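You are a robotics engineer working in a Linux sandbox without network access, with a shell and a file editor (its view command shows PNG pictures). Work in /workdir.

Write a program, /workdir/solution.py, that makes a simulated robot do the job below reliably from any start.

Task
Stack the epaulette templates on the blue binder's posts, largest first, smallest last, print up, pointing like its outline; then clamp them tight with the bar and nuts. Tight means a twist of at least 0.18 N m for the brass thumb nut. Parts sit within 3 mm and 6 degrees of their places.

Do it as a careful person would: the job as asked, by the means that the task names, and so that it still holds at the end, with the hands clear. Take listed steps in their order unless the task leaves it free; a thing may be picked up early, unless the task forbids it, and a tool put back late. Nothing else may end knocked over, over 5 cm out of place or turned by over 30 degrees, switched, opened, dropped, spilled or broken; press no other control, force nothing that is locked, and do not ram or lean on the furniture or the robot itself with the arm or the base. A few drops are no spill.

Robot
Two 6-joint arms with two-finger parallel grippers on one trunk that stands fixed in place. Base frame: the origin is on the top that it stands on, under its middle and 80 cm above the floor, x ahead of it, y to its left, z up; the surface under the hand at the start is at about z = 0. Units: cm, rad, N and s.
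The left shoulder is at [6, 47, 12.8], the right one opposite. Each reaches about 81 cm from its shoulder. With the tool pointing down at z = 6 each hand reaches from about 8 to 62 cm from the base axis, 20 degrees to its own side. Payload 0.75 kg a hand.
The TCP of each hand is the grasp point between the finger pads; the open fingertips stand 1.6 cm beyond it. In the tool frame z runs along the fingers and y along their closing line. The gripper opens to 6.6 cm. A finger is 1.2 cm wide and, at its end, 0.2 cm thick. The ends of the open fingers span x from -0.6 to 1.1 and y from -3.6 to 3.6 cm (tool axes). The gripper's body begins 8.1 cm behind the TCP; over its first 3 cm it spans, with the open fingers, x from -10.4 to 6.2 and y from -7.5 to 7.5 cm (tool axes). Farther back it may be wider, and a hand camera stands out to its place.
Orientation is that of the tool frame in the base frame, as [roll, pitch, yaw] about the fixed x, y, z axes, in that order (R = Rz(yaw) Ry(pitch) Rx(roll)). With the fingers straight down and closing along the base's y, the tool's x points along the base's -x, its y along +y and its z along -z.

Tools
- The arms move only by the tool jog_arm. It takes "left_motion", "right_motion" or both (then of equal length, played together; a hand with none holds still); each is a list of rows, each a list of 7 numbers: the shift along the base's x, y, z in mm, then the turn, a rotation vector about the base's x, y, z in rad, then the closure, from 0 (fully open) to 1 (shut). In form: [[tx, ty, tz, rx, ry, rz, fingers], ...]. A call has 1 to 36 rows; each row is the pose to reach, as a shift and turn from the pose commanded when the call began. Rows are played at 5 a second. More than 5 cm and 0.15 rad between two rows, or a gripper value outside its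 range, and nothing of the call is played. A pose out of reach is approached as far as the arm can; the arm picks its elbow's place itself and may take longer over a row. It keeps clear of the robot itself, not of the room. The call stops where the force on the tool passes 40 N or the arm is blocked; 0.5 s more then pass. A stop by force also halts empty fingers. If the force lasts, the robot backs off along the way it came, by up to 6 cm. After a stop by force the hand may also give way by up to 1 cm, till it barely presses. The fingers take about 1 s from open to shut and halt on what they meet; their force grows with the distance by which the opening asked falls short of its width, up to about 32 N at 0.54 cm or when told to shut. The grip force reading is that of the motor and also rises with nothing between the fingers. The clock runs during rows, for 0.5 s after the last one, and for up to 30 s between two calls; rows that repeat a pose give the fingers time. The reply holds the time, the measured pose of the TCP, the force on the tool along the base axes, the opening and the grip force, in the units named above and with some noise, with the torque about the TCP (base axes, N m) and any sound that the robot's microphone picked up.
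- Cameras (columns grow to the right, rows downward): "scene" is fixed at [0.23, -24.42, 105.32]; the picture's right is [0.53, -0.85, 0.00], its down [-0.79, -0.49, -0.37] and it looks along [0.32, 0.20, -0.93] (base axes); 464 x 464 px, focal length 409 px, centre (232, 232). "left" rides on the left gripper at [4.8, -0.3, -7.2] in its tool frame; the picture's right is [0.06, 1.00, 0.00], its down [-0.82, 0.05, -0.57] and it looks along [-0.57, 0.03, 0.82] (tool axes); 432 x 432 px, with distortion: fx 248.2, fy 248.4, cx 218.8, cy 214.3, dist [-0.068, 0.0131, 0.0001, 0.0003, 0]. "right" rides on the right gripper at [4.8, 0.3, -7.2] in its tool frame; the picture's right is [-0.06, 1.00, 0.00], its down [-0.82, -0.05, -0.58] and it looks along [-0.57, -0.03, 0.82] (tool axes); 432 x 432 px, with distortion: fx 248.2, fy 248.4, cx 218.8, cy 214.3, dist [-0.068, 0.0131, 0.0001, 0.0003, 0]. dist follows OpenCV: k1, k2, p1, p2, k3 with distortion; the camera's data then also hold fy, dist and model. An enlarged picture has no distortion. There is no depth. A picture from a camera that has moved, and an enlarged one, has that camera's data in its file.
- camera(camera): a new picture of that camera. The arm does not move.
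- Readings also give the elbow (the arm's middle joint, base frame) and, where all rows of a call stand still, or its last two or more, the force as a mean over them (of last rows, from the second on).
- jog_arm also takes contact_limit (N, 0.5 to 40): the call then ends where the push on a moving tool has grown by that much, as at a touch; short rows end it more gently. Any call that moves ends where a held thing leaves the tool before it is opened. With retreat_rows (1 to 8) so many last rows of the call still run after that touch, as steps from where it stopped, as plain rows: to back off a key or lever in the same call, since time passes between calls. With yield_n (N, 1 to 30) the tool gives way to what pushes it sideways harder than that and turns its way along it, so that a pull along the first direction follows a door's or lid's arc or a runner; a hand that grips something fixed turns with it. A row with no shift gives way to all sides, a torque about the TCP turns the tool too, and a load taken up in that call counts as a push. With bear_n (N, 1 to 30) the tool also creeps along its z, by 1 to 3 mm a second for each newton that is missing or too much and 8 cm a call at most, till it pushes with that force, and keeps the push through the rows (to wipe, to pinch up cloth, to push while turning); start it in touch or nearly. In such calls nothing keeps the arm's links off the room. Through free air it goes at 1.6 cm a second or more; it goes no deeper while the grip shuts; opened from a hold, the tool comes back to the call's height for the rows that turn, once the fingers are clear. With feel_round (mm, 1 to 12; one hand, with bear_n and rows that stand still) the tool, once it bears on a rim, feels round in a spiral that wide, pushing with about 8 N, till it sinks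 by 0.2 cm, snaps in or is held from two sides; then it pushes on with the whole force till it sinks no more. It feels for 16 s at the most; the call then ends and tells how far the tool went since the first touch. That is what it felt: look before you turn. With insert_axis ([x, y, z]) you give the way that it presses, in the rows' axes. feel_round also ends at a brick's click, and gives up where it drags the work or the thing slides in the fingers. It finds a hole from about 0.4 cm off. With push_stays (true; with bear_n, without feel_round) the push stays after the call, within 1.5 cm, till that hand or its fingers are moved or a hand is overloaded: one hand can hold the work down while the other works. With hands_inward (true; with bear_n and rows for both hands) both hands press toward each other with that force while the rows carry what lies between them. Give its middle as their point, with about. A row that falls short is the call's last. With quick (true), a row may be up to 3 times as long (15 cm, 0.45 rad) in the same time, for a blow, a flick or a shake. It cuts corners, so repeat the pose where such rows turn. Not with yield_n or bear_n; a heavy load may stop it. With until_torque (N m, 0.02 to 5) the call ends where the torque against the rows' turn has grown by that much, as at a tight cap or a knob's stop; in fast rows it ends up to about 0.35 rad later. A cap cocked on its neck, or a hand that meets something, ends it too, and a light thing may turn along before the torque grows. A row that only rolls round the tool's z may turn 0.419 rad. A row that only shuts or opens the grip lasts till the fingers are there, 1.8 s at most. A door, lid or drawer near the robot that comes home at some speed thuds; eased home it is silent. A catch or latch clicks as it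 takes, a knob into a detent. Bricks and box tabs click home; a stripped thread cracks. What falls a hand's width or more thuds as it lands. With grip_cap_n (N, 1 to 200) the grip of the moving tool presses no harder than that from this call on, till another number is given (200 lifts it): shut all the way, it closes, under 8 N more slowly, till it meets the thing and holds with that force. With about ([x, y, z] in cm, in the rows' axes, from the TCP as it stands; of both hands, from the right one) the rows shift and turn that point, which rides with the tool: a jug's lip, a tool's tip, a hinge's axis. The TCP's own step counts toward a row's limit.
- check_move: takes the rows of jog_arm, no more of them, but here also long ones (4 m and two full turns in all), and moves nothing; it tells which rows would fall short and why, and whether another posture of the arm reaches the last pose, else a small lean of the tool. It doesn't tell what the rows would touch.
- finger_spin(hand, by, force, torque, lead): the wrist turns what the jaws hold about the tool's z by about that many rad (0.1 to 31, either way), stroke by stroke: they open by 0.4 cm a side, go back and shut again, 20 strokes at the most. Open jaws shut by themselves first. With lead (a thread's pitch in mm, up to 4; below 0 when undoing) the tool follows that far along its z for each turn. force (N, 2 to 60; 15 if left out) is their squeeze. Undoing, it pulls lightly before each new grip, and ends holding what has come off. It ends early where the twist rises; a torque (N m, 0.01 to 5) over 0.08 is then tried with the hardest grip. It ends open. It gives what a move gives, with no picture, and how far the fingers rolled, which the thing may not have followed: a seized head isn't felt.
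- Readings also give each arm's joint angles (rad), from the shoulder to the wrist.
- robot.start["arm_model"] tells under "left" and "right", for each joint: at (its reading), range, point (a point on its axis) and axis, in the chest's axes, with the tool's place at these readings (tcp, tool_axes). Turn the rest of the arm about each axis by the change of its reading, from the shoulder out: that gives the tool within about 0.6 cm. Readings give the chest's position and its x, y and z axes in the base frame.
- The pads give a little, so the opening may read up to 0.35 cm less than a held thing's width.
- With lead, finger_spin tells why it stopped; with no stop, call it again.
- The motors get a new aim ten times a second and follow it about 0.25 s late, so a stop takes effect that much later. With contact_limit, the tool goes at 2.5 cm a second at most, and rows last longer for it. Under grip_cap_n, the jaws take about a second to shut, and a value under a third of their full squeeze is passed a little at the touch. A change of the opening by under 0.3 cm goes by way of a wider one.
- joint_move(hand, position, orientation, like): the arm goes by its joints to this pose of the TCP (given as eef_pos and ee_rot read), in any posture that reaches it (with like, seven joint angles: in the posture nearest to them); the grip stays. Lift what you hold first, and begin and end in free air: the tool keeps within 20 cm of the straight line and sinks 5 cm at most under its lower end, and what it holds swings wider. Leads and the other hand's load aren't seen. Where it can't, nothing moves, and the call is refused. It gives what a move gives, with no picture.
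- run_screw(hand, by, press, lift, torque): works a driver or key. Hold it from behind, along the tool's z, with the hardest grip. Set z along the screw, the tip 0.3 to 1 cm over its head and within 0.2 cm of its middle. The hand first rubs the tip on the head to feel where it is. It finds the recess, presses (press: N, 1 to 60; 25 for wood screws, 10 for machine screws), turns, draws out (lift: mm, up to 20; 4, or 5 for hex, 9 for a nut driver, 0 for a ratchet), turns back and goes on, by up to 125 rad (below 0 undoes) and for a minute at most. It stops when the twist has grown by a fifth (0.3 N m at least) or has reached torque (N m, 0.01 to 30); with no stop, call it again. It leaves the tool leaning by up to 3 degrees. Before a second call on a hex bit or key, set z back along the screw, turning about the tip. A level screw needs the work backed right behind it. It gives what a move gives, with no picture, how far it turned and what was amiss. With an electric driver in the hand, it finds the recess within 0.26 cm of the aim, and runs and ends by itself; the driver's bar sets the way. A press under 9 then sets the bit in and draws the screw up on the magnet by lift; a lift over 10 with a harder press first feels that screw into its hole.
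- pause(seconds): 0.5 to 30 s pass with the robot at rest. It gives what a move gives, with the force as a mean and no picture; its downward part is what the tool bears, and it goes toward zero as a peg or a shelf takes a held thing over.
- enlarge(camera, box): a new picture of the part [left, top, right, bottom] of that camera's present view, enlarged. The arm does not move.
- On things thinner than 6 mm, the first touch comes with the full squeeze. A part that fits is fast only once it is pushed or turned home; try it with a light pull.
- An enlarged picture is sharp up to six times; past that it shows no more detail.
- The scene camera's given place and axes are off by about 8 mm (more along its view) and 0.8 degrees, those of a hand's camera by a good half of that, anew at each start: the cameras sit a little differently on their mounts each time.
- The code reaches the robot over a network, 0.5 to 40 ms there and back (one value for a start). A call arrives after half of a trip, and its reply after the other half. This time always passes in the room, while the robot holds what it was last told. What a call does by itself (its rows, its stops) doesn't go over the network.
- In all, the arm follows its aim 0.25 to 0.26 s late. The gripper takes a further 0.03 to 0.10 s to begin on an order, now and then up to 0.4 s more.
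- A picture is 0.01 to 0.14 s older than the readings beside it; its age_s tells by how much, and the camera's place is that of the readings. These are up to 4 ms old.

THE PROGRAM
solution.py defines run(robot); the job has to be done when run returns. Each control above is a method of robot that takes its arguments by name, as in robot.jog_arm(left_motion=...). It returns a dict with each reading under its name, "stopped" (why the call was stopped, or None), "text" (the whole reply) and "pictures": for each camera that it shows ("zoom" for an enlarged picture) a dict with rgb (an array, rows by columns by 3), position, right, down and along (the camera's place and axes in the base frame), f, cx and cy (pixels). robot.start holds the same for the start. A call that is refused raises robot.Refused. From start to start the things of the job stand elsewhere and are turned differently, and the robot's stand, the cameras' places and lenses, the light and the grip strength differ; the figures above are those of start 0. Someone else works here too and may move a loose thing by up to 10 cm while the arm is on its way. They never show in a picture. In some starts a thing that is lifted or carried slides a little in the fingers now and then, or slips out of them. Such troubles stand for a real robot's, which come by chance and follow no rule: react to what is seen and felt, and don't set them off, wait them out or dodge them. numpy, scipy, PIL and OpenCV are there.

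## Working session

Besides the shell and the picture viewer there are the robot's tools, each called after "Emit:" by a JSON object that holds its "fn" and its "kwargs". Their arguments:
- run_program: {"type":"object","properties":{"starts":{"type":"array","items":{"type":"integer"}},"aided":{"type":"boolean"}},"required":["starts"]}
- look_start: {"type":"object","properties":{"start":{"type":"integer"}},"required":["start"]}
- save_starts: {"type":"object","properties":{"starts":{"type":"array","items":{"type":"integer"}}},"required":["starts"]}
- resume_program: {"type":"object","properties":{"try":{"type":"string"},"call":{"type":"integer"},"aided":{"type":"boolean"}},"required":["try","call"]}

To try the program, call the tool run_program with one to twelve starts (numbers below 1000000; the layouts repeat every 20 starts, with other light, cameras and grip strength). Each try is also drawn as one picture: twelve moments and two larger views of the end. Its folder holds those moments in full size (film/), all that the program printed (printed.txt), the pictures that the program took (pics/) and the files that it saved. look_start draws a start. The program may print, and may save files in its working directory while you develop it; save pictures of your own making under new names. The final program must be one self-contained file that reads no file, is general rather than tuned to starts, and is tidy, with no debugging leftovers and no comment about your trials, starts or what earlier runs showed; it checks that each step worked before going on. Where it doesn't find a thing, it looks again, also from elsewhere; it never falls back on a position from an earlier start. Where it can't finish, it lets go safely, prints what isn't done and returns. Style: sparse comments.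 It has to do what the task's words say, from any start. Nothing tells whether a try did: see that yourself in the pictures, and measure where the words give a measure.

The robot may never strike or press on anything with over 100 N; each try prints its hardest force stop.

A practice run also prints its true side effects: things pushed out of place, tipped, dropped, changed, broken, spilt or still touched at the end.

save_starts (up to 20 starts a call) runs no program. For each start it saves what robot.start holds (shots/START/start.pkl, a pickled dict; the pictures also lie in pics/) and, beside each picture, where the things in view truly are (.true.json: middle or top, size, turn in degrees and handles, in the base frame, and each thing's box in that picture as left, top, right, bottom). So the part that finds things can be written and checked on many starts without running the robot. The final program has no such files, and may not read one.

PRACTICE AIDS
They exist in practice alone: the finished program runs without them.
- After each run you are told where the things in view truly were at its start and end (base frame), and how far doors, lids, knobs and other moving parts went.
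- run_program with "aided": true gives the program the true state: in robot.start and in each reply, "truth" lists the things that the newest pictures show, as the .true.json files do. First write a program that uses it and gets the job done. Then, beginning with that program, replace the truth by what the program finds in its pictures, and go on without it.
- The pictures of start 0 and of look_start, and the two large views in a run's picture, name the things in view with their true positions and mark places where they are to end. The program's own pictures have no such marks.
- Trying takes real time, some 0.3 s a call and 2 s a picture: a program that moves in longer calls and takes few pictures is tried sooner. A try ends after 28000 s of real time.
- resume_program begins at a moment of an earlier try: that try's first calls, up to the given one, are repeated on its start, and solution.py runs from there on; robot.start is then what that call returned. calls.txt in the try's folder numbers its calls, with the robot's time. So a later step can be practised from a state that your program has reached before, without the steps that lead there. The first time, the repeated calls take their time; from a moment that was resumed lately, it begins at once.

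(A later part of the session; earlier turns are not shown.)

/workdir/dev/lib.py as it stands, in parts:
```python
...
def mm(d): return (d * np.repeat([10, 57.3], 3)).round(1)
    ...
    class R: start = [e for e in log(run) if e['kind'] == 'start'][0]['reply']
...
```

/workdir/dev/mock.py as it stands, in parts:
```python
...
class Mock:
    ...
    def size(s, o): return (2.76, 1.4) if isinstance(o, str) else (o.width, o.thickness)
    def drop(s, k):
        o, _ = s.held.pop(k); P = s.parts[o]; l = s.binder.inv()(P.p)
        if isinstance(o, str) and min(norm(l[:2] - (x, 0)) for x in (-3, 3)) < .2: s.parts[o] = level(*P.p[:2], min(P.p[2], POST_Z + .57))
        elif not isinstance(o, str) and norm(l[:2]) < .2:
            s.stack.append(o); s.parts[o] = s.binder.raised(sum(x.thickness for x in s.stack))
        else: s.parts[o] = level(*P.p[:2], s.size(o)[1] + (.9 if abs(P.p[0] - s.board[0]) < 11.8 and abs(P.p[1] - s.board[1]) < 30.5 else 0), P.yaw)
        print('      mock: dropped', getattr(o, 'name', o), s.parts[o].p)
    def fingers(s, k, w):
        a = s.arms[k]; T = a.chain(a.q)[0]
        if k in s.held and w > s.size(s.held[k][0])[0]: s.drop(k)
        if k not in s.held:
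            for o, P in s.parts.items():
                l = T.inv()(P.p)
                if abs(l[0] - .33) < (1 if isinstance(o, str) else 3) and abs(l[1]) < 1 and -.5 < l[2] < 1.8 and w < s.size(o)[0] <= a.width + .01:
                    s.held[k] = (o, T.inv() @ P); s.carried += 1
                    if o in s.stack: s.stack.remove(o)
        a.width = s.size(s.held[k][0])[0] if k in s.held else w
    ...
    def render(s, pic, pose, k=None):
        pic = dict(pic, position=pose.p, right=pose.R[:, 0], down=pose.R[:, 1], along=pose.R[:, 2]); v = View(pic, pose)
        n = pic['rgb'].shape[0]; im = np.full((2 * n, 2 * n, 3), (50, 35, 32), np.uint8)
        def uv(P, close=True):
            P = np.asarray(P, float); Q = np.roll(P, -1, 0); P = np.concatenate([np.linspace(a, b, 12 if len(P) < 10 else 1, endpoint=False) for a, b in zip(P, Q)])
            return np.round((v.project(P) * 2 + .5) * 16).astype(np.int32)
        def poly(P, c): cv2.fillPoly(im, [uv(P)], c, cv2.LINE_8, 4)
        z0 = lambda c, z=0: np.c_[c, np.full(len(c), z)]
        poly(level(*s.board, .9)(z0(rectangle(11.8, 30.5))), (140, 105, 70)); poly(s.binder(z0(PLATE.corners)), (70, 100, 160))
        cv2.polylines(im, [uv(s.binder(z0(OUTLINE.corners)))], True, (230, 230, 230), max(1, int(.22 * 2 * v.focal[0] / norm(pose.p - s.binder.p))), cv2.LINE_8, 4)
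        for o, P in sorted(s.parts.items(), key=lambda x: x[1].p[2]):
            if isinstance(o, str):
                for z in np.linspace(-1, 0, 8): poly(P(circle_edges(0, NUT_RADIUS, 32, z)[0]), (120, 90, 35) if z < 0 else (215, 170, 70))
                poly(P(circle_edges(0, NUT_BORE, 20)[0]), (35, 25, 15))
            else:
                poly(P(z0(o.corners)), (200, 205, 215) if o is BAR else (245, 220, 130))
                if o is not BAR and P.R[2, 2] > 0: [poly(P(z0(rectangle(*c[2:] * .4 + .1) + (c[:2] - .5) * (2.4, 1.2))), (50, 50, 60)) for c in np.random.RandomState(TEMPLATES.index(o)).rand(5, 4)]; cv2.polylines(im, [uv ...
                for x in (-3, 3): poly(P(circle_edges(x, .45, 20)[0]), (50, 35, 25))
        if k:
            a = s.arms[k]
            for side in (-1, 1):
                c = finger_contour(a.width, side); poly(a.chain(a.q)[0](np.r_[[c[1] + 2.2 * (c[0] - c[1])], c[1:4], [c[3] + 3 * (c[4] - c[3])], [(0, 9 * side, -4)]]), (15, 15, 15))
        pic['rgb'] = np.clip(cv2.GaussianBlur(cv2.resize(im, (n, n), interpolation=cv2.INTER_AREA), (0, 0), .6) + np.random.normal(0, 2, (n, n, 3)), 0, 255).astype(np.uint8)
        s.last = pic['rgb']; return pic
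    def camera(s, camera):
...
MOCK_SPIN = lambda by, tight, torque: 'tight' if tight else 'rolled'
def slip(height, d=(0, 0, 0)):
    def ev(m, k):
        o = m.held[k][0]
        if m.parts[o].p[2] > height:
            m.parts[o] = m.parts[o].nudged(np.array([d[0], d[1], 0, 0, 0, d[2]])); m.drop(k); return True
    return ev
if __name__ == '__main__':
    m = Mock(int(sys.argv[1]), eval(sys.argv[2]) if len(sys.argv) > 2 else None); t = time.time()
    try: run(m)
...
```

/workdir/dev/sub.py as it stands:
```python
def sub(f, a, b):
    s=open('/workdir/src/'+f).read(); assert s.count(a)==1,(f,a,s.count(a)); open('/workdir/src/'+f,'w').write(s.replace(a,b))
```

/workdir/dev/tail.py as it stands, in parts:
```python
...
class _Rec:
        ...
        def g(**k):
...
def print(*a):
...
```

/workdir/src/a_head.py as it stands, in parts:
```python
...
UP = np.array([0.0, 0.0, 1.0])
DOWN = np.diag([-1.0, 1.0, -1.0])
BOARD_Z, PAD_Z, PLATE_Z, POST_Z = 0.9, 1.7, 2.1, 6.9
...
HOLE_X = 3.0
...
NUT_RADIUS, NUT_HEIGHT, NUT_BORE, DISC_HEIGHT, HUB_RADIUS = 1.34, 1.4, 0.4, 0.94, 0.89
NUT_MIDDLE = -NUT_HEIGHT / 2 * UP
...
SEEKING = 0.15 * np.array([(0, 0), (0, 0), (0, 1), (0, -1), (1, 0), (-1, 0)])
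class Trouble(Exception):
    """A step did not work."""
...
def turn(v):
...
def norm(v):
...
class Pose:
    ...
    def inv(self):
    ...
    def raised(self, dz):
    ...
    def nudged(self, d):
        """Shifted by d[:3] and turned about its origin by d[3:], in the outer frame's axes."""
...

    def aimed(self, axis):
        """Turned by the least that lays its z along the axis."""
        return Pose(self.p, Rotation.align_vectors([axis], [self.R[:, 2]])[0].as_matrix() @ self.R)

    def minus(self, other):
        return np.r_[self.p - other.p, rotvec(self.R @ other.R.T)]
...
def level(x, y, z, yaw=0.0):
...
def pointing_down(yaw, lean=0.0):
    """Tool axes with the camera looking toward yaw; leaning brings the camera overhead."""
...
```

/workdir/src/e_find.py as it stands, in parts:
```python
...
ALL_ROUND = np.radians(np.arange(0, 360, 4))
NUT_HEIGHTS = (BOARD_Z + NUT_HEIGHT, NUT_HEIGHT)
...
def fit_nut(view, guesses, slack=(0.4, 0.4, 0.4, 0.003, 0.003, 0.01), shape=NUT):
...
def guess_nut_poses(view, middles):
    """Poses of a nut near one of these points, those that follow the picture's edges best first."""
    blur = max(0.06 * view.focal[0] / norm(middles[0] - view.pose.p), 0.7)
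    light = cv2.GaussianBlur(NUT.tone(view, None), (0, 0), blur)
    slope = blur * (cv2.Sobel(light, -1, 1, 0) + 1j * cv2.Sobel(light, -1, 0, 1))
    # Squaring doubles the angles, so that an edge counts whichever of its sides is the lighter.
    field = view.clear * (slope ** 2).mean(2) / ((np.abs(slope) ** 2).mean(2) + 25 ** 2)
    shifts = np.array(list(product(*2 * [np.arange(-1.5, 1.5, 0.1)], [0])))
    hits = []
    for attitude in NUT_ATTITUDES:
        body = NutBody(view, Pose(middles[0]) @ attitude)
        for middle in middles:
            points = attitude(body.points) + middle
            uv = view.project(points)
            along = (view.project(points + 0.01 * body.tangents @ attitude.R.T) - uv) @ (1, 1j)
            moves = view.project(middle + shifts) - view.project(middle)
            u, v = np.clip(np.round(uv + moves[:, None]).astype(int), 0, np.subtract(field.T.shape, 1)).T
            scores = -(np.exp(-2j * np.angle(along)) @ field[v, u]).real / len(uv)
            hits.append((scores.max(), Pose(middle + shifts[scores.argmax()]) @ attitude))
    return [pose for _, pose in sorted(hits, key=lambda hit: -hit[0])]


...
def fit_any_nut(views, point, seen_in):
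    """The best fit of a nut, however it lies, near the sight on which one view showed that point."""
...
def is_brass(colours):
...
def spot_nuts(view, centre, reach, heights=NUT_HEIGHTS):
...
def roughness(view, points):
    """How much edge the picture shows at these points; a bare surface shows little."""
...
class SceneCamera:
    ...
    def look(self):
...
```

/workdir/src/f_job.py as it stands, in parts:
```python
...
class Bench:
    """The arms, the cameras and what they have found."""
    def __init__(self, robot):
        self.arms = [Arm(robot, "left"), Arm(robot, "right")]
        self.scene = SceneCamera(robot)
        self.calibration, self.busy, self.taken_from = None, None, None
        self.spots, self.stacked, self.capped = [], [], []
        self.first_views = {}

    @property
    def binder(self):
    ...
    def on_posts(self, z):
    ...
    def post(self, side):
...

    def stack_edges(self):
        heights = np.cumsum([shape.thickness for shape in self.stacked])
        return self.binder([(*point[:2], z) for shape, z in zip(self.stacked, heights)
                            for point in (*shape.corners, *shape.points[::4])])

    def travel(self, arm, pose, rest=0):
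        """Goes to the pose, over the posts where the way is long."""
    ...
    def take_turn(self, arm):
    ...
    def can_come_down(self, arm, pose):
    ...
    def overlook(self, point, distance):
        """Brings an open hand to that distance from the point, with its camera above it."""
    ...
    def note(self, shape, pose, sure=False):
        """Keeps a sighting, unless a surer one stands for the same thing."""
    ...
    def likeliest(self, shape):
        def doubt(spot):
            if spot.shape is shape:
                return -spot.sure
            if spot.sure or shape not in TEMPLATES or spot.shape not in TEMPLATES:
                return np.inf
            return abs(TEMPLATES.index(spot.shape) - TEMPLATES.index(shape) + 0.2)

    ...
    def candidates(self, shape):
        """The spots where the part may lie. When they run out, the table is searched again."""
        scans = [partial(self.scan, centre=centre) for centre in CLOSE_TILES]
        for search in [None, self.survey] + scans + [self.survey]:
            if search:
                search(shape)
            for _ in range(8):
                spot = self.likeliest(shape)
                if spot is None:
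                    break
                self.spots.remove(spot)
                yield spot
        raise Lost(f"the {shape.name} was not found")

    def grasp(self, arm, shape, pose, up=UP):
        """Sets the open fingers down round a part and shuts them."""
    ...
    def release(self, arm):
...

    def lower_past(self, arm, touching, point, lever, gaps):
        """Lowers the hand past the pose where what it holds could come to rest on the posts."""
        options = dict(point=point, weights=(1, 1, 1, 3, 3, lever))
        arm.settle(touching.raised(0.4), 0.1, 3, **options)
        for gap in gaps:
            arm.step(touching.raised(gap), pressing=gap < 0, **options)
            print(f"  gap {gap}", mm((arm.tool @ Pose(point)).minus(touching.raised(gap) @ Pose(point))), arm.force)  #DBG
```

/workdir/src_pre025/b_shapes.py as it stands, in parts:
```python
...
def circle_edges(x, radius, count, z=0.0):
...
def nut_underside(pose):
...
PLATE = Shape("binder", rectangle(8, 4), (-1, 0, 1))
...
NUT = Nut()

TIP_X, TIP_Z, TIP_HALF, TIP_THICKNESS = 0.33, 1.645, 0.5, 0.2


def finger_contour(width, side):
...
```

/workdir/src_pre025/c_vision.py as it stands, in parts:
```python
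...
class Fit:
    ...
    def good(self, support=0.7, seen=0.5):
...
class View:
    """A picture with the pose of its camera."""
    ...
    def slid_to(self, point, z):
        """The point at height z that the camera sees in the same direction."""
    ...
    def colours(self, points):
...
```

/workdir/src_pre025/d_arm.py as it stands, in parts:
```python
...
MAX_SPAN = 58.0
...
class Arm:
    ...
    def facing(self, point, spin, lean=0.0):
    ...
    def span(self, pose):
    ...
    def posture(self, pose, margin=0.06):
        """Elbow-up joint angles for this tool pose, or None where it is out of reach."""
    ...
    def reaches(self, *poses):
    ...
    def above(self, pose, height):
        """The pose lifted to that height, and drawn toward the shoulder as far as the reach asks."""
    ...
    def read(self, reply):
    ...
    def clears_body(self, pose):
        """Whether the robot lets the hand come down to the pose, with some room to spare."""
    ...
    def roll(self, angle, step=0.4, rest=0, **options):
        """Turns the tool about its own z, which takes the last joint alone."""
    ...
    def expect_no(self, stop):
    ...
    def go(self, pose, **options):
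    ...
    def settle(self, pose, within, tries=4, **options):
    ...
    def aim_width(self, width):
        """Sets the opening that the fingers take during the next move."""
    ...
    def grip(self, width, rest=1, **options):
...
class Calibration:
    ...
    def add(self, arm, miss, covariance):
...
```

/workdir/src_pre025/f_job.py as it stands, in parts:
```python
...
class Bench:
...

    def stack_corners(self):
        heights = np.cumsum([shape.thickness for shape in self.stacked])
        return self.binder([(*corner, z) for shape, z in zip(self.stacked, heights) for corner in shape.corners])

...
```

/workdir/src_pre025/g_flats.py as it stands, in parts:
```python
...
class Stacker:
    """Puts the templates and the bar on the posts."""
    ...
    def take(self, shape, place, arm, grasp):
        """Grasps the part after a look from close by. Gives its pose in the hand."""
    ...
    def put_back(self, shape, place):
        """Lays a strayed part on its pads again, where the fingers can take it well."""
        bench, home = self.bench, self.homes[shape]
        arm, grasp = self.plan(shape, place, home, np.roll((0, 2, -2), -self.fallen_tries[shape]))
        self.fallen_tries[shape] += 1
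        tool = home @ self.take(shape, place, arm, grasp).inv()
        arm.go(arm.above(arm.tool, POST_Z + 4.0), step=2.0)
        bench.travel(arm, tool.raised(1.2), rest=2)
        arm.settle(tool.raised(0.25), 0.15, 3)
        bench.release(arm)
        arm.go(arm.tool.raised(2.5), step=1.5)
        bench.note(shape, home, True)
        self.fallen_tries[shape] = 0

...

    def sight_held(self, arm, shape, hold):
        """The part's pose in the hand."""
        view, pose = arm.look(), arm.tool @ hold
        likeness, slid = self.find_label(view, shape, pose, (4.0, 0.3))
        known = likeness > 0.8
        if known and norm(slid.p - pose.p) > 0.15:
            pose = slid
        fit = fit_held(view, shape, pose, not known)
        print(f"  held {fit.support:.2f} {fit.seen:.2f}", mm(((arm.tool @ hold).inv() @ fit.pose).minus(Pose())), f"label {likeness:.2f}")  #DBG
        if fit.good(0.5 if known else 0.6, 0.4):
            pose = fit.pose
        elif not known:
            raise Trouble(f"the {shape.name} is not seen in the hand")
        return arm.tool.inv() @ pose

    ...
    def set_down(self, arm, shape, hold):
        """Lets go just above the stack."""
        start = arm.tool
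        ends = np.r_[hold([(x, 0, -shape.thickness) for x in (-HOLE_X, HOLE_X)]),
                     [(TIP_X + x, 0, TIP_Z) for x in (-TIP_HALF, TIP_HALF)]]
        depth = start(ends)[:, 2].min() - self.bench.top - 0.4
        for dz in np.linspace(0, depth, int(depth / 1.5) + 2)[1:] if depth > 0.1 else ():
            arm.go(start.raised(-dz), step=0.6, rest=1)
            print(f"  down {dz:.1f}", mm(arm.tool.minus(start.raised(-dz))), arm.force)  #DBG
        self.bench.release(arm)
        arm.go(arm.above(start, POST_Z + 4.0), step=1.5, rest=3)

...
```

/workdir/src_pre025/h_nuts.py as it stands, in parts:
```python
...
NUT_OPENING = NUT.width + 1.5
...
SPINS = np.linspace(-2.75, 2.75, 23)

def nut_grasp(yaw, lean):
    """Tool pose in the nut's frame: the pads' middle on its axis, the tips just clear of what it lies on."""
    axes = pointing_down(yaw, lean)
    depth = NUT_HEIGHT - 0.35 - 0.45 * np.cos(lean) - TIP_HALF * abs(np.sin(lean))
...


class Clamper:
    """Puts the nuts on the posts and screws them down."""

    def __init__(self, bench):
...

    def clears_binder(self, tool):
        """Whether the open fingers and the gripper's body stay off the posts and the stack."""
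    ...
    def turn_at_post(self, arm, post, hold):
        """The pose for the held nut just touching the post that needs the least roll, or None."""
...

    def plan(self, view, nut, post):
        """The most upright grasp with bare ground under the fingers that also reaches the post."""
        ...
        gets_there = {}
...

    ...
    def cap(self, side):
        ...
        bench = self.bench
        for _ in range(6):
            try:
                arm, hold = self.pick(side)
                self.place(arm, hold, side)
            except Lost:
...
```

```bash
cd /workdir && cat > /tmp/ed2.py <<'EOF'
exec(open('/workdir/dev/sub.py').read())
sub('a_head.py','''    def aimed(self, axis):
        """Turned by the least that lays its z along the axis."""
        return Pose(self.p, Rotation.align_vectors([axis], [self.R[:, 2]])[0].as_matrix() @ self.R)

''','')
s=open('/workdir/src/h_nuts.py').read()
a=s.index('def nut_grasp'); b=s.index('class Clamper')
s=s[:a].rstrip('\n')+'''
NUT_LEANS = (0.0, 0.15, 0.3, 0.42, 0.55, -0.15, -0.28, -0.4, -0.55, -0.75)
POST_LEANS, LAYING_LEANS = (-0.41, 0.56), (-0.85, 0.66)
FINGER_PATHS = np.array([(x, side * y, 0) for x in (-0.5, 0, 0.5) for side in (-1, 1) for y in np.arange(1.6, 2.9, 0.2)])


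def at_rest(nut):
    """The nut's pose with noise in its tilt dropped where it lies flat, on either side."""
    if abs(nut.R[2, 2]) < 0.96:
        return nut
    return Pose(nut(NUT_MIDDLE), DOWN if nut.tilt > 2 else None) @ Pose(-NUT_MIDDLE)


def nut_grasp(nut, axes):
    """Tool pose with the pads on the nut's disc and the tips just clear of what it lies on."""
    x, y, z = nut((0, 0, -DISC_HEIGHT / 2))
    tips = nut_underside(nut) + (0.15 if nut.tilt > 2 else 0.35)
    z = max(z - 0.13, tips - 0.45 * axes[2, 2] + TIP_HALF * abs(axes[2, 0]))
    return Pose((x, y, z) - axes @ (0.28, 0, TIP_Z - 0.45), axes)


def righting_lean(hold):
    """The lean of the tool at which the nut that it holds is upright."""
    return float(np.arctan2(hold.R[0, 2], -hold.R[2, 2]))


'''+s[b:]
a=s.index('    def plan(self, view, nut, post)'); b=s.index('    def sight_held')
s=s[:a]+'''    def laying_pose(self, arm, hold):
        """The tool pose that lays the held nut beside the binder, righted as far as the hand can lean, or None."""
        bench = self.bench
        places = [place for place in bench.on_posts(BOARD_Z)(list(product((11.5, -11.5), (0, -5), [0])))
                  if all(norm((spot.pose.p - place)[:2]) > 4.5 for spot in bench.spots)]
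        for place, spin in product(sorted(places, key=lambda place: norm(place - arm.pivots[1])),
                                   sorted(SPINS, key=lambda spin: abs(spin - arm.spin))):
            tool = Pose(R=arm.facing(place, spin, np.clip(righting_lean(hold), *LAYING_LEANS)))
            nut = tool @ hold
            low = min(nut_underside(nut), *tool(TIP_CORNERS)[:, 2])
            tool = Pose(place - (*nut(NUT_MIDDLE)[:2], low - 0.1), tool.R)
            if (self.clears_binder(tool) and arm.reaches(tool, tool.raised(3), tool.raised(9))
                    and bench.can_come_down(arm, tool)):
                return tool
        return None

    def grasps(self, view, nut):
        """The (arm, tool pose) pairs across the nut's disc, the most upright with bare ground under the fingers first."""
        bench, options = self.bench, []
        axis, ground = nut.R[:, 2], (*nut(NUT_MIDDLE)[:2], nut_underside(nut))
        for heading in np.arctan2(axis[1], axis[0]) + ALL_ROUND[::3]:
            clutter = roughness(view, level(*ground, heading)(FINGER_PATHS)).mean()
            for arm, lean in product(bench.arms, NUT_LEANS):
                tool = nut_grasp(nut, pointing_down(heading, lean))
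                skew, righting = abs(tool.R[:, 1] @ axis), righting_lean(tool.inv() @ nut)
                left_over = abs(righting - np.clip(righting, *LAYING_LEANS))
                if skew < 0.1 and left_over < max(nut.tilt - 0.5, 0.3) and arm.span(tool.raised(2.2)) < MAX_SPAN:
                    cost = abs(lean) + 0.3 * abs(righting) + 0.2 * (righting < 0) + 3 * max(left_over, 0.3)
                    cost += 3 * skew + 6 * clutter + 0.02 * norm(tool.minus(arm.tool)[3:]) + 0.15 * (arm is not bench.busy)
                    options.append((cost, arm, tool))
        return [(arm, tool) for _, arm, tool in sorted(options, key=lambda option: option[0])]

    def plan(self, view, nut, post):
        """The arm, its axes for the grasp, and whether that reaches the post or only a place to lay the nut down."""
        grasps = self.grasps(view, nut)
        for direct in (True, False):
            in_vain = set()
            for arm, tool in grasps:
                hold = tool.inv() @ nut
                lean = round(righting_lean(hold), 2)
                if (arm, lean) in in_vain or (direct and not POST_LEANS[0] < lean < POST_LEANS[1]):
                    continue
                if self.clears_binder(tool) and arm.reaches(tool, tool.raised(2.2)):
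                    if (self.turn_at_post(arm, post, hold) if direct else self.laying_pose(arm, hold)) is None:
                        in_vain.add((arm, lean))
                    elif self.bench.can_come_down(arm, tool):
                        print("  plan", arm.side, round(righting_lean(tool.inv()), 2), lean, direct)  #DBG
                        return arm, tool.R, direct
        raise Trouble("the nut is out of reach")

    def locate(self):
        """Finds a loose nut with a hand's camera. How a fallen one lies takes a second view."""
        bench = self.bench
        for spot in bench.candidates(NUT):
            arm = bench.overlook(spot.pose.p, max(POST_Z + 4 - spot.pose.p[2], 4))
            view = arm.look()
            heights = (spot.pose.p[2],) if spot.sure and spot.pose.p[2] > 3 else NUT_HEIGHTS
            fits = [fit for _, fit in spot_nuts(view, spot.pose.p, 11, heights)
                    if all(norm((fit.pose.p - bench.post(side))[:2]) > 2 for side in bench.capped)]
            for fit in fits:  #DBG
                print(f"  nut {fit.support:.2f} {fit.seen:.2f}", fit.pose.p, round(np.degrees(fit.pose.tilt)))  #DBG
            fit = min(fits, key=lambda fit: norm(fit.pose.p - spot.pose.p), default=None)
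            if fit is None or fit.pose.tilt > 0.28:
                arm.expect_no(arm.roll(-np.copysign(2.2, arm.spin), rest=3))
                point, seen_in = (fit.pose.p, view) if fit else (spot.pose.p, bench.scene.whole)
                fit = fit_any_nut([view, arm.look()], point, seen_in)
                print(f"  two views {fit.support:.2f}", point, fit.pose(NUT_MIDDLE), round(np.degrees(fit.pose.tilt)))  #DBG
            if fit.good(0.55):
                bench.spots = [spot for spot in bench.spots if norm(spot.pose.p - fit.pose.p) > 2]
                return view, at_rest(fit.pose)

    def sight_near(self, far, near, nut):
        """The nut's pose from close by. Its face alone will do where it is plainly upright."""
        if not nut.tilt:
            guesses = [nut.nudged(np.r_[3 * shift, 0, 0, 0, 0]) for shift in SEEKING]
            guesses += [Pose(far.slid_to(nut.p, z)) for z in NUT_HEIGHTS]
            fit = fit_nut(near, guesses, (0.3, 0.3, 0.023, 0.003, 0.003, 0.01))
            print(f"  near {fit.support:.2f} {fit.seen:.2f}", mm(fit.pose.minus(nut)))  #DBG
            if fit.good(0.75) and is_brass(near.colours(fit.pose(NUT.face))):
                return Pose(fit.pose.p)
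        fit = fit_any_nut([far, near], nut(NUT_MIDDLE), far)
        print(f"  far and near {fit.support:.2f}", fit.pose(NUT_MIDDLE) - nut(NUT_MIDDLE), fit.pose.R[:, 2], nut.R[:, 2])  #DBG
        if not fit.good(0.6):
            raise Trouble("the nut is not where it was")
        return at_rest(fit.pose)

    def pick(self, side):
        """Grasps a loose nut. Gives the arm, the nut's pose in its hand, and whether it can go to the post so."""
        bench = self.bench
        far, nut = self.locate()
        for _ in range(3):
            arm, axes, direct = self.plan(far, nut, bench.post(side))
            bench.take_turn(arm)
            arm.aim_width(NUT_OPENING)
            bench.travel(arm, nut_grasp(nut, axes).raised(2.2), rest=3)
            planned, nut = nut, self.sight_near(far, arm.look(), nut)
            if norm(nut.R[:, 2] - planned.R[:, 2]) < 0.2:
                bench.grasp(arm, NUT, nut_grasp(nut, axes))
                return arm, arm.tool.inv() @ nut, direct
        raise Trouble("it is not clear how the nut lies")

    def turn_over(self, arm, hold):
        """Lays the nut down upright, or on its rim if it was upside down, to be taken anew."""
        tool = self.laying_pose(arm, hold)
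        if tool is None:
            raise Trouble("the hand cannot lay the nut down")
        print("  laying", (tool @ hold)(NUT_MIDDLE), round(np.degrees((tool @ hold).tilt)), round(righting_lean(tool.inv()), 2))  #DBG
        self.bench.lay_down(arm, tool)
        self.bench.note(NUT, Pose((tool @ hold)(NUT_MIDDLE)), True)

'''+s[b:]
open('/workdir/src/h_nuts.py','w').write(s)
sub('h_nuts.py','stack_corners','stack_edges')
sub('h_nuts.py','''        for _ in range(6):
            try:
                arm, hold = self.pick(side)
''','''        for _ in range(10):
            try:
                arm, hold, direct = self.pick(side)
                if not direct:
                    self.turn_over(arm, hold)
                    continue
''')
sub('b_shapes.py','''TIP_X, TIP_Z, TIP_HALF, TIP_THICKNESS = 0.33, 1.645, 0.5, 0.2
''','''TIP_X, TIP_Z, TIP_HALF, TIP_THICKNESS = 0.33, 1.645, 0.5, 0.2
TIP_CORNERS = [(TIP_X + x, 0, TIP_Z) for x in (-TIP_HALF, TIP_HALF)]
''')
sub('g_flats.py','''        ends = np.r_[hold([(x, 0, -shape.thickness) for x in (-HOLE_X, HOLE_X)]),
                     [(TIP_X + x, 0, TIP_Z) for x in (-TIP_HALF, TIP_HALF)]]
''','''        ends = np.r_[hold([(x, 0, -shape.thickness) for x in (-HOLE_X, HOLE_X)]), TIP_CORNERS]
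''')
sub('g_flats.py','''        tool = home @ self.take(shape, place, arm, grasp).inv()
        arm.go(arm.above(arm.tool, POST_Z + 4.0), step=2.0)
        bench.travel(arm, tool.raised(1.2), rest=2)
        arm.settle(tool.raised(0.25), 0.15, 3)
        bench.release(arm)
        arm.go(arm.tool.raised(2.5), step=1.5)
''','''        bench.lay_down(arm, home.raised(0.25) @ self.take(shape, place, arm, grasp).inv())
''')
sub('f_job.py','''    def lower_past(''','''    def lay_down(self, arm, pose):
        """Carries what the hand holds to the pose and leaves it there."""
        arm.go(arm.above(arm.tool, POST_Z + 4.0), step=2.0)
        self.travel(arm, pose.raised(1.0), rest=2)
        arm.settle(pose, 0.15, 3)
        print("  laid", mm(arm.tool.minus(pose)), arm.force)  #DBG
        self.release(arm)
        arm.go(arm.tool.raised(3), step=1.5)

    def lower_past(''')
EOF
python3 /tmp/ed2.py
python3 - <<'EOF'
s=open('/workdir/dev/mock.py').read()
s=s.replace("""                for z in np.linspace(-1, 0, 8): poly(P(circle_edges(0, NUT_RADIUS, 32, z)[0]), (120, 90, 35) if z < 0 else (215, 170, 70))
                poly(P(circle_edges(0, NUT_BORE, 20)[0]), (35, 25, 15))
""","""                eye = P.inv()(pose.p); ring = lambda r, z: P(circle_edges(0, r, 32, z)[0])
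                def body(r, z0_, z1, c): cv2.fillConvexPoly(im, cv2.convexHull(np.r_[uv(ring(r, z0_)), uv(ring(r, z1))]), c, cv2.LINE_8, 4)
                if eye[2] > -DISC_HEIGHT:
                    body(HUB_RADIUS, -DISC_HEIGHT, -1.4, (170, 130, 50)); body(NUT_RADIUS, 0, -DISC_HEIGHT, (100, 75, 25))
                    if eye[2] > 0: poly(ring(NUT_RADIUS, 0), (215, 170, 70)); poly(ring(NUT_BORE, 0), (35, 25, 15))
                else:
                    body(NUT_RADIUS, 0, -DISC_HEIGHT, (100, 75, 25)); poly(ring(NUT_RADIUS, -DISC_HEIGHT), (215, 170, 70)); body(HUB_RADIUS, -DISC_HEIGHT, -1.4, (150, 110, 40))
                    if eye[2] < -1.4: poly(ring(HUB_RADIUS, -1.4), (215, 170, 70)); poly(ring(NUT_BORE, -1.4), (35, 25, 15))
""")
s=s.replace("""        else: s.parts[o] = level(*P.p[:2], s.size(o)[1]""","""        elif isinstance(o, str) and P.tilt > .8:
            m = P(NUT_MIDDLE); a = P.R[:, 2]; Q = level(*m[:2], 0, np.arctan2(a[1], a[0])) @ Pose(R=turn((0, np.pi if P.tilt > 1.95 else np.pi / 2, 0))) @ Pose(-NUT_MIDDLE)
            s.parts[o] = Q.raised((.9 if abs(m[0] - s.board[0]) < 11.8 and abs(m[1] - s.board[1]) < 30.5 else 0) - nut_underside(Q))
        else: s.parts[o] = level(*P.p[:2], s.size(o)[1]""")
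s=s.replace("print('      mock: dropped', getattr(o, 'name', o), s.parts[o].p)","print('      mock: dropped', getattr(o, 'name', o), s.parts[o].p, round(np.degrees(P.tilt)), '->', round(np.degrees(s.parts[o].tilt)))")
s=s.replace("l = T.inv()(P.p)\n","l = T.inv()(P((0, 0, -.47)) + .47 * UP if isinstance(o, str) else P.p)\n")
s=s.replace("""def slip(height, d=(0, 0, 0)):""","""def slip(height, d=(0, 0, 0), tilt=0):""")
s=s.replace("m.parts[o].nudged(np.array([d[0], d[1], 0, 0, 0, d[2]])); m.drop(k)","m.parts[o].nudged(np.array([d[0], d[1], 0, 0, 0, d[2]])) @ Pose(R=turn((0, tilt, 0))); m.drop(k)")
s=s.replace("    m = Mock(int(sys.argv[1])","    if len(sys.argv) > 3: exec(open(sys.argv[3]).read())\n    m = Mock(int(sys.argv[1])")
open('/workdir/dev/mock.py','w').write(s)
EOF
cat > dev/nutsonly.py <<'EOF'


# ---- development only: nuts alone
Stacker.stack = lambda self, shape: None
Clamper.screw = lambda *a: None
Bench.stack_edges = lambda self: self.binder(PLATE.points[::4])
EOF
(time python3 dev/mock.py 0 "{1:slip(5,(3,-4,.3),3.14),4:slip(5,(-2,3,1),1.57)}" dev/nutsonly.py) 2>&1 | grep -v "trim\|gap" | cut -c1-170 | tail -90
```

```text
  two views 0.56 [ 26.68 -10.69   1.4 ] [ 26.56 -11.37   1.6 ] 50
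  plan right -0.4 0.48 True
  far and near 0.00 [0.03 0.37 1.69] [-0.01  0.49  0.87] [-0.04  0.77  0.64]
TROUBLE the nut is not where it was
  noted thumb nut [34.45 32.69  2.28] -2 11 False
  noted thumb nut [ 26.68 -10.69   1.4 ] -0 0 False
  noted thumb nut [20.5   2.5   1.85] 0 0 False
  noted thumb nut [24.67 25.67  1.85] 0 0 False
  noted thumb nut [45.   23.33  1.85] 0 0 False
  two views 0.55 [ 26.68 -10.69   1.4 ] [ 26.55 -11.37   1.6 ] 50
  plan right -0.4 0.48 True
  far and near 0.00 [0.02 0.37 1.71] [0.01 0.47 0.88] [-0.04  0.77  0.64]
TROUBLE the nut is not where it was
  noted thumb nut [34.44 32.69  2.28] -2 11 False
  noted thumb nut [ 26.68 -10.69   1.4 ] -0 0 False
  noted thumb nut [20.5   2.5   1.85] 0 0 False
  noted thumb nut [24.67 25.67  1.85] 0 0 False
  noted thumb nut [45.   23.33  1.85] 0 0 False
  two views 0.00 [34.44 32.69  2.28] [34.52 32.55  3.95] 17
  two views 0.55 [ 26.68 -10.69   1.4 ] [ 26.55 -11.37   1.6 ] 50
  two views 0.00 [20.5   2.5   1.85] [19.14  0.14  5.25] 91
  nut 0.62 1.00 [34.35 32.65  2.35] 14
  plan left 0.0 0.0 True
  near 0.31 1.00 [-0.7  2.2  0.  -0.  -0.  -0. ]
  far and near 0.00 [-0.64 -0.56  1.11] [-0.36  0.02  0.93] [0. 0. 1.]
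TROUBLE the nut is not where it was
  noted thumb nut [34.45 32.69  2.28] -2 11 False
  noted thumb nut [ 26.68 -10.69   1.4 ] -0 0 False
  noted thumb nut [20.5   2.5   1.85] 0 0 False
  noted thumb nut [24.67 25.67  1.85] 0 0 False
  noted thumb nut [45.   23.33  1.85] 0 0 False
  two views 0.55 [ 26.68 -10.69   1.4 ] [ 26.55 -11.37   1.58] 50
  plan right -0.4 0.47 True
  far and near 0.00 [0.03 0.39 1.8 ] [-0.01  0.47  0.88] [-0.04  0.76  0.64]
TROUBLE the nut is not where it was
  noted thumb nut [34.45 32.69  2.28] -2 11 False
  noted thumb nut [ 26.68 -10.69   1.4 ] -0 0 False
  noted thumb nut [20.5   2.5   1.85] 0 0 False
  noted thumb nut [24.67 25.67  1.85] 0 0 False
  noted thumb nut [45.   23.33  1.85] 0 0 False
  two views 0.54 [ 26.68 -10.69   1.4 ] [ 26.54 -10.8    1.64] 10
  two views 0.00 [34.43 32.68  2.32] [34.59 32.48  4.18] 21
  two views 0.00 [20.5   2.5   1.85] [19.14  0.15  5.33] 91
  nut 0.62 1.00 [34.35 32.65  2.35] 14
  plan left 0.0 0.0 True
  near 0.36 1.00 [-0.7  2.1  0.  -0.  -0.  -0. ]
  far and near 0.00 [-0.63 -0.57  1.17] [-0.38  0.04  0.92] [0. 0. 1.]
TROUBLE the nut is not where it was
  noted thumb nut [ 26.68 -10.7    1.4 ] -0 0 False
  noted thumb nut [34.43 32.69  2.32] -1 13 False
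  noted thumb nut [20.5   2.5   1.85] 0 0 False
  noted thumb nut [24.67 25.67  1.85] 0 0 False
  noted thumb nut [45.   23.33  1.85] 0 0 False
  two views 0.54 [ 26.68 -10.7    1.4 ] [ 26.55 -11.37   1.59] 50
  two views 0.00 [34.43 32.69  2.32] [34.56 32.43  4.23] 25
  two views 0.00 [20.5   2.5   1.85] [19.14  0.09  5.06] 91
  nut 0.61 1.00 [34.35 32.65  2.36] 14
  plan left 0.0 0.0 True
  near 0.34 1.00 [-0.7  2.2  0.  -0.  -0.  -0. ]
  far and near 0.00 [-0.58 -0.55  1.09] [-0.41  0.07  0.91] [0. 0. 1.]
TROUBLE the nut is not where it was
  noted thumb nut [34.45 32.69  2.28] -2 11 False
  noted thumb nut [ 26.68 -10.7    1.4 ] -0 0 False
  noted thumb nut [20.5   2.5   1.85] 0 0 False
  noted thumb nut [24.67 25.67  1.85] 0 0 False
  noted thumb nut [45.   23.33  1.85] 0 0 False
  two views 0.00 [34.45 32.69  2.28] [34.51 32.54  3.94] 18
  two views 0.57 [ 26.68 -10.7    1.4 ] [ 26.56 -11.37   1.61] 51
  plan right -0.4 0.48 True
  far and near 0.00 [-0.    0.36  1.61] [0.02 0.54 0.84] [-0.03  0.77  0.64]
TROUBLE the nut is not where it was
  noted thumb nut [34.45 32.69  2.28] -2 11 False
  noted thumb nut [ 26.68 -10.69   1.4 ] -0 0 False
  noted thumb nut [20.5   2.5   1.85] 0 0 False
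  noted thumb nut [24.67 25.67  1.85] 0 0 False
  noted thumb nut [45.   23.33  1.85] 0 0 False
  two views 0.54 [ 26.68 -10.69   1.4 ] [ 26.54 -10.8    1.76] 12
  two views 0.00 [34.43 32.69  2.32] [34.57 32.48  4.13] 22
  two views 0.00 [20.5   2.5   1.85] [19.18  0.12  5.27] 90
  nut 0.62 1.00 [34.35 32.65  2.35] 14
  plan left 0.0 0.0 True
  near 0.36 1.00 [-0.8  2.1  0.  -0.  -0.  -0. ]
  far and near 0.00 [-0.56 -0.51  1.12] [-0.41  0.01  0.91] [0. 0. 1.]
TROUBLE the nut is not where it was
Stopped: a nut is not on its post. Not done: put on the second nut, tighten the first nut, tighten the second nut, check that the first nut is still tight.
done 502.6999999999838 541.1872508525848 [] [array([29.56, 16.94,  7.28]), array([24.2 , 24.89,  2.24])]

real	9m2.070s
user	11m48.833s
sys	0m0.812s
```

```bash
cd /workdir && cat > /tmp/mk.py <<'EOF'
import sys; sys.argv=['x']; __name__='m'
exec(open('/workdir/dev/mock.py').read())
m=Mock(0); print(m.parts['nut0'].p,m.parts['nut1'].p)
a=m.arms['left']; ims=[]
for tilt,yaw in ((0,0),(np.pi,0),(np.pi/2,0.5),(np.pi/2,2.5)):
    Q=level(24,25,0,yaw)@Pose(R=turn((0,tilt,0)))@Pose(-NUT_MIDDLE); m.parts['nut1']=Q.raised(.9-nut_underside(Q)); V=[]
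    for spin in (0,2.2):
        ax=a.facing(np.array([24,25,2.]),spin,.3); a.q=a.posture(Pose(np.array([24,25,2.])-9*ax[:,2],ax)); pic=m.camera('left')['pictures']['left']; ims.append(pic['rgb'][60:260,116:316,::-1]); V.append(View(pic))
    t=time.time(); f=fit_any_nut(V,np.array([24.5,25.3,1.8]),View(m.pics['scene'])); print(tilt,f.support,np.degrees(f.pose.tilt),f.pose(NUT_MIDDLE),time.time()-t)
cv2.imwrite('/tmp/mk.png',cv2.resize(np.vstack([np.hstack(ims[::2]),np.hstack(ims[1::2])]),None,fx=1.5,fy=1.5))
EOF
python3 /tmp/mk.py
```

```text
[45.3 23.6  1.4] [20.5  2.4  2.3]
0 1.0 1.0723719349673435 [23.99 24.99  1.69] 5.3849663734436035
3.141592653589793 1.0 4.802352421592537 [23.97 24.95  1.35] 5.961467504501343
1.5707963267948966 0.8443396226415094 89.70057642483971 [24.39 25.21  2.41] 5.56381630897522
1.5707963267948966 0.9426229508196722 89.7200735166846 [24.   25.    2.37] 6.3108742237091064
```

View /tmp/mk.png

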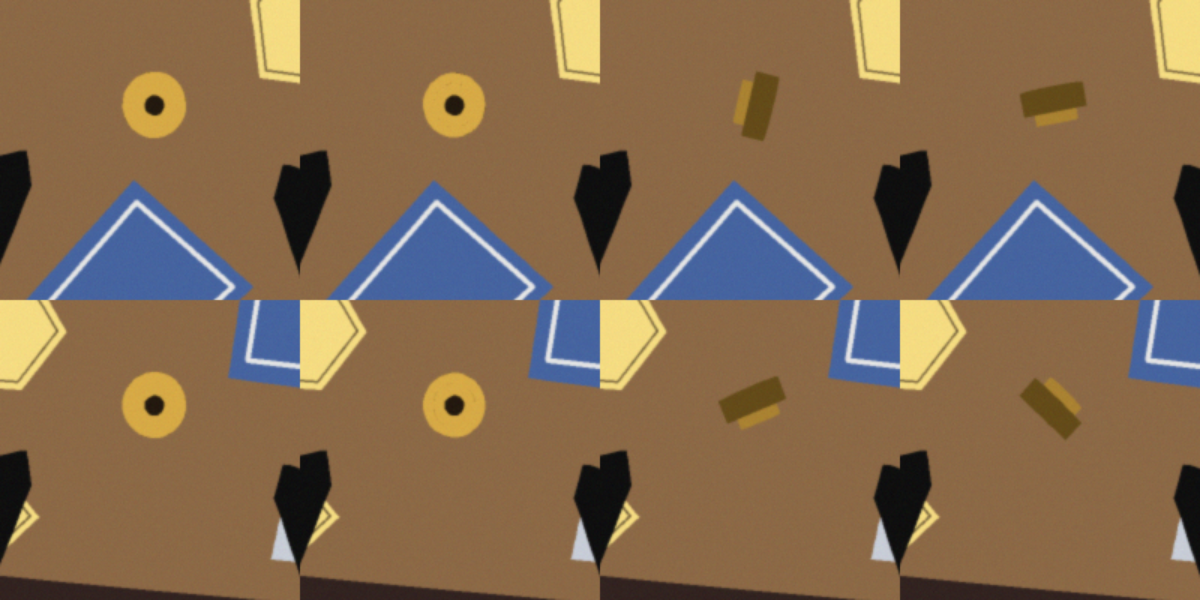

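```bash
cd /workdir && cat > /tmp/ed3.py <<'EOF'
exec(open('/workdir/dev/sub.py').read())
sub('f_job.py','''        self.first_views = {}
''','''        self.first_views, self.visits = {}, []
''')
sub('f_job.py','''                return -spot.sure
''','''                visits = [p for sought, p in self.visits if sought is shape and norm((p - spot.pose.p)[:2]) < 2]
                return 0.3 * len(visits) - spot.sure
''')
sub('f_job.py','''                self.spots.remove(spot)
''','''                self.spots.remove(spot)
                self.visits.append((shape, spot.pose.p))
''')
sub('h_nuts.py','''            if fit.good(0.55):
                bench.spots = [spot for spot in bench.spots if norm(spot.pose.p - fit.pose.p) > 2]
                return view, at_rest(fit.pose)
''','''                if not fit.good(0.6):
                    continue
            bench.spots = [spot for spot in bench.spots if norm(spot.pose.p - fit.pose.p) > 2]
            return view, at_rest(fit.pose)
''')
EOF
python3 /tmp/ed3.py; sed -i 's/    m = Mock(int(sys.argv\[1\]), eval(sys.argv\[2\]) if len(sys.argv) > 2 else None); t = time.time()/&\n    if len(sys.argv) > 3: [m.parts.pop(o) for o in TEMPLATES]/' dev/mock.py
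(time python3 dev/mock.py 0 "{1:slip(5,(3,-4,.3),3.14),5:slip(5,(-2,3,1),1.57)}" dev/nutsonly.py) 2>&1 | grep -v "trim\|gap\|binder\|fingers" | cut -c1-170 | tail -90
```

```text
== stack the template 2XL 36.09999999999997
== stack the template XL 36.09999999999997
== stack the template L 36.09999999999997
== stack the template M 36.09999999999997
== stack the template S 36.09999999999997
== stack the clamp bar 36.09999999999997
== put on the first nut 36.09999999999997
  noted thumb nut [20.49  2.41  2.3 ] -0 0 False
  noted thumb nut [44.9  23.19  2.3 ] -0 0 False
  nut 1.00 1.00 [20.5  2.4  2.3] 0
  plan left 0.0 0.0 True
  near 1.00 1.00 [-0.   0.1  0.1 -0.  -0.  -0. ]
  at grasp [ 0.  -0.1 -0.   0.7  0.2  0. ] [0. 0. 0.]
  width 2.76 2.68 32.0
      mock: dropped nut1 [23.5 -1.6  0.9] 180 -> 180
TROUBLE the left arm was stopped in row 1: the held thing left the tool; the commanded pose is now the measured one
  noted thumb nut [23.6  -1.49  1.4 ] -0 0 False
  noted thumb nut [44.9  23.19  2.3 ] -0 0 False
  noted thumb nut [20.5   2.5   1.85] 0 0 False
  nut 0.95 1.00 [23.51 -1.58  2.3 ] 0
  plan left 0.0 0.0 True
  near 0.50 1.00 [-0.2 -0.2 -0.  -0.   0.   0. ]
  far and near 0.91 [ 0.   -0.01 -0.  ] [ 0.02 -0.   -1.  ] [0. 0. 1.]
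  plan left -0.75 2.39 False
  far and near 0.99 [ 0.01  0.   -0.02] [ 0.02 -0.   -1.  ] [ 0.  0. -1.]
  at grasp [-0.  0. -0.  0. -0.  0.] [0. 0. 0.]
  width 2.76 2.68 32.0
  laying [24.5  25.5   2.43] 99 0.66
  laid [-0.1  0.1 -0.1  0.2  0.6 -0.5] [0. 0. 0.]
      mock: dropped nut1 [24.18 24.89  2.24] 99 -> 90
  noted thumb nut [24.5  25.5   2.43] 0 0 True
  two views 0.95 [24.5  25.5   2.43] [24.47 25.51  2.26] 90
  plan left 0.3 -1.27 False
  far and near 0.95 [0.   0.01 0.03] [-0.42 -0.91 -0.01] [-0.42 -0.91  0.  ]
  at grasp [ 0.1 -0.1 -0.1  0.8  0.6  0.3] [0. 0. 0.]
  width 2.76 2.68 32.0
  laying [24.5 25.5  2. ] 24 -0.85
  laid [-0.2  0.1 -0.1  0.3  0.4 -0.4] [0. 0. 0.]
      mock: dropped nut1 [24.44 25.18  2.3 ] 24 -> 0
  noted thumb nut [24.5 25.5  2. ] 0 0 True
  nut 1.00 1.00 [24.44 25.16  2.3 ] 0
  plan left 0.0 0.0 True
  near 1.00 1.00 [-0.1  0.2  0.1 -0.  -0.  -0. ]
  at grasp [-0.  -0.   0.   0.3  0.3 -0. ] [0. 0. 0.]
  width 2.76 2.68 32.0
  held 1.00 0.83 [ 0.1  0.  -0.1  0.  -0.   0. ]
  held 0.98 0.83 [ 0. -0. -0.  0. -0.  0.]
  nut on post [ 0.04 -0.06 -0.99]
      mock: dropped nut1 [29.55 16.93  7.28] 2 -> 0
    on post 0.98 1.00 [ 0.03 -0.04 -0.14]
  capped [ 0.03 -0.04  0.46]
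== put on the second nut 149.2000000000002
  nut 1.00 1.00 [45.3  23.59  1.4 ] 0
  plan left 0.0 0.0 True
  near 1.00 1.00 [-0.1  0.   0.3 -0.  -0.1 -0. ]
  at grasp [ 0.1  0.1 -0.   0.3  0.5 -0. ] [0. 0. 0.]
  width 2.76 2.68 32.0
      mock: dropped nut0 [43.3  26.6   1.34] 90 -> 90
TROUBLE the left arm was stopped in row 1: the held thing left the tool; the commanded pose is now the measured one
  noted thumb nut [20.5   2.5   1.85] 0 0 False
  noted thumb nut [45.   23.33  1.85] 0 0 False
  noted thumb nut [42.83 25.67  1.85] 0 0 False
  two views 0.93 [42.83 25.67  1.85] [42.93 25.97  1.41] 91
  plan left -0.75 0.84 False
  far and near 0.95 [-0.    0.02 -0.08] [ 0.54  0.84 -0.01] [ 0.53  0.84 -0.02]
  at grasp [-0.   0.   0.   0.1 -0.  -0. ] [0. 0. 0.]
  width 2.76 2.68 32.0
  laying [24.5  25.5   1.84] 10 0.66
  laid [-0.1  0.2 -0.1  0.6  0.3  0.5] [0. 0. 0.]
      mock: dropped nut0 [24.61 25.53  2.3 ] 10 -> 0
  noted thumb nut [24.5  25.5   1.84] 0 0 True
  nut 1.00 1.00 [24.61 25.52  2.3 ] 0
  plan left 0.0 0.0 True
  near 1.00 1.00 [-0.1  0.1  0.1 -0.  -0.  -0. ]
  at grasp [ 0.  -0.   0.   0.3  0.3 -0. ] [0. 0. 0.]
  width 2.76 2.68 32.0
  held 1.00 0.83 [ 0.1  0.  -0.1 -0.  -0.  -0. ]
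  held 1.00 0.83 [ 0. -0. -0.  0. -0.  0.]
  nut on post [ 0.02 -0.03 -1.  ]
      mock: dropped nut0 [29.52 10.96  7.27] 1 -> 0
    on post 0.98 1.00 [ 0.   -0.01 -0.15]
  capped [ 0.   -0.01  0.45]
== tighten the first nut 224.29999999999708
== tighten the second nut 224.29999999999708
== check that the first nut is still tight 224.29999999999708
done 228.4999999999969 59.56190752983093 [] [array([29.52, 10.96,  7.27]), array([29.55, 16.93,  7.28])]

real	1m0.051s
user	1m24.094s
sys	0m0.303s
```

```bash
cd /workdir && python3 - <<'EOF'
exec(open('/workdir/dev/sub.py').read())
sub('e_find.py','[np.arange(-1.5, 1.5, 0.1)]','[np.arange(-2.2, 2.2, 0.1)]')
EOF
cat > dev/tumble.py <<'EOF'


# ---- development only: lets go of each nut a few times while it is turned sideways, to practise finding it again
_rng, _count, _side, _N = np.random.RandomState(0), Counter(), [0], 3
_place, _cap, _grasps = Clamper.place, Clamper.cap, Clamper.grasps
def _grasps2(self, view, nut):
    G = _grasps(self, view, nut)
    if _count[_side[0]] < _N and nut.tilt == 0:
        G.sort(key=lambda g: abs(righting_lean(g[1].inv()) - .55) > .01)
    return G
def _place2(self, arm, hold, side):
    if _count[side] >= _N: return _place(self, arm, hold, side)
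    _count[side] += 1; b = self.bench
    _rng.seed(int(abs(arm.tool.p[0] * 1e6)) % 99991)
    for _ in range(200):
        x, y = _rng.uniform(-17, 17), _rng.uniform(-17, 15)
        if abs(x) < 9.5 and abs(y) < 5.5: continue
        p = b.on_posts(_rng.uniform(3.5, 7))((x, y, 0))
        tool = Pose(p, arm.facing(p, _rng.uniform(-2.7, 2.7), -.85))
        if p[0] > 16 and self.clears_binder(tool.raised(-1)) and arm.reaches(tool, tool.raised(8)) and arm.clears_body(tool): break
    else: return _place(self, arm, hold, side)
    arm.go(arm.above(arm.tool, POST_Z + 4.0), step=2.0); b.travel(arm, tool)
    arm.grip(min(6.6, arm.width + 1))
    print("DROP at", tool.p)
    raise Trouble("dropped on purpose")
def _cap2(self, side):
    _side[0] = side
    for k in range(3):
        try: return _cap(self, side)
        except Lost: raise
        except Trouble as t: print("CAP AGAIN", t)
Clamper.place, Clamper.cap, Clamper.grasps = _place2, _cap2, _grasps2
EOF
cat dev/nutsonly.py dev/tumble.py > /tmp/h.py; (time python3 dev/mock.py 12 "{}" /tmp/h.py) 2>&1 | grep "mock\|plan\|TROUBLE\|DROP\|laying\|done\|Error\|CAP\|Stopp\|real" | cut -c1-170 | tail -90
```

```text
  plan left 0.55 0.55 True
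      mock: dropped nut0 [25.86  2.8   2.24] 81 -> 90
DROP at [25.89  3.13  6.68]
TROUBLE dropped on purpose
  plan right 0.55 0.55 True
      mock: dropped nut1 [ 40.61 -13.86   2.24] 80 -> 90
DROP at [ 40.71 -14.2    4.96]
TROUBLE dropped on purpose
  plan left -0.75 0.85 False
  laying [34.51 10.5   1.85] 11 0.66
      mock: dropped nut0 [34.62 10.56  2.3 ] 10 -> 0
  plan left 0.55 0.55 True
      mock: dropped nut0 [21.59  2.64  2.24] 80 -> 90
DROP at [21.24  2.63  4.54]
TROUBLE dropped on purpose
  plan left -0.55 1.01 False
  laying [34.51 10.5   1.96] 20 0.66
      mock: dropped nut0 [34.33 10.36  2.3 ] 21 -> 0
  plan left 0.0 0.0 True
      mock: dropped nut0 [34.49  2.01  7.28] 1 -> 0
  plan right -0.75 0.82 False
  laying [ 29.52 -12.5    1.84] 9 0.66
      mock: dropped nut1 [ 29.62 -12.56   2.3 ] 9 -> 0
  plan right 0.55 0.55 True
      mock: dropped nut1 [21.67 -5.53  2.24] 80 -> 90
DROP at [21.35 -5.39  6.91]
TROUBLE dropped on purpose
  plan right -0.75 0.81 False
  laying [ 29.52 -12.5    1.83] 9 0.66
      mock: dropped nut1 [ 29.45 -12.4    2.3 ] 9 -> 0
  plan right 0.55 0.55 True
      mock: dropped nut1 [ 47.5  -16.     1.34] 80 -> 90
DROP at [ 47.26 -16.22   5.16]
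TROUBLE dropped on purpose
  plan right -0.55 1.0 False
  laying [ 29.52 -12.5    1.98] 22 0.66
      mock: dropped nut1 [ 29.66 -12.75   2.3 ] 22 -> 0
  plan right 0.55 0.55 True
      mock: dropped nut1 [23.28 -2.47  2.24] 80 -> 90
DROP at [23.37 -2.8   4.96]
TROUBLE dropped on purpose
  plan right -0.55 0.96 False
TROUBLE the nut is not where it was
  plan right -0.55 0.96 False
TROUBLE the nut is not where it was
  plan right -0.55 0.96 False
TROUBLE the nut is not where it was
  plan right -0.55 0.96 False
TROUBLE the nut is not where it was
CAP AGAIN a nut is not on its post
  plan right -0.55 0.96 False
TROUBLE the nut is not where it was
  plan right -0.55 0.96 False
TROUBLE the nut is not where it was
  plan right -0.55 0.96 False
TROUBLE the nut is not where it was
  plan right -0.55 0.96 False
TROUBLE the nut is not where it was
Stopped: the thumb nut was not found. Not done: put on the second nut, tighten the first nut, tighten the second nut, check that the first nut is still tight.
done 697.2000000000199 416.247686624527 [] [array([34.49,  2.01,  7.28]), array([23.28, -2.47,  2.24])]
real	6m56.755s
```

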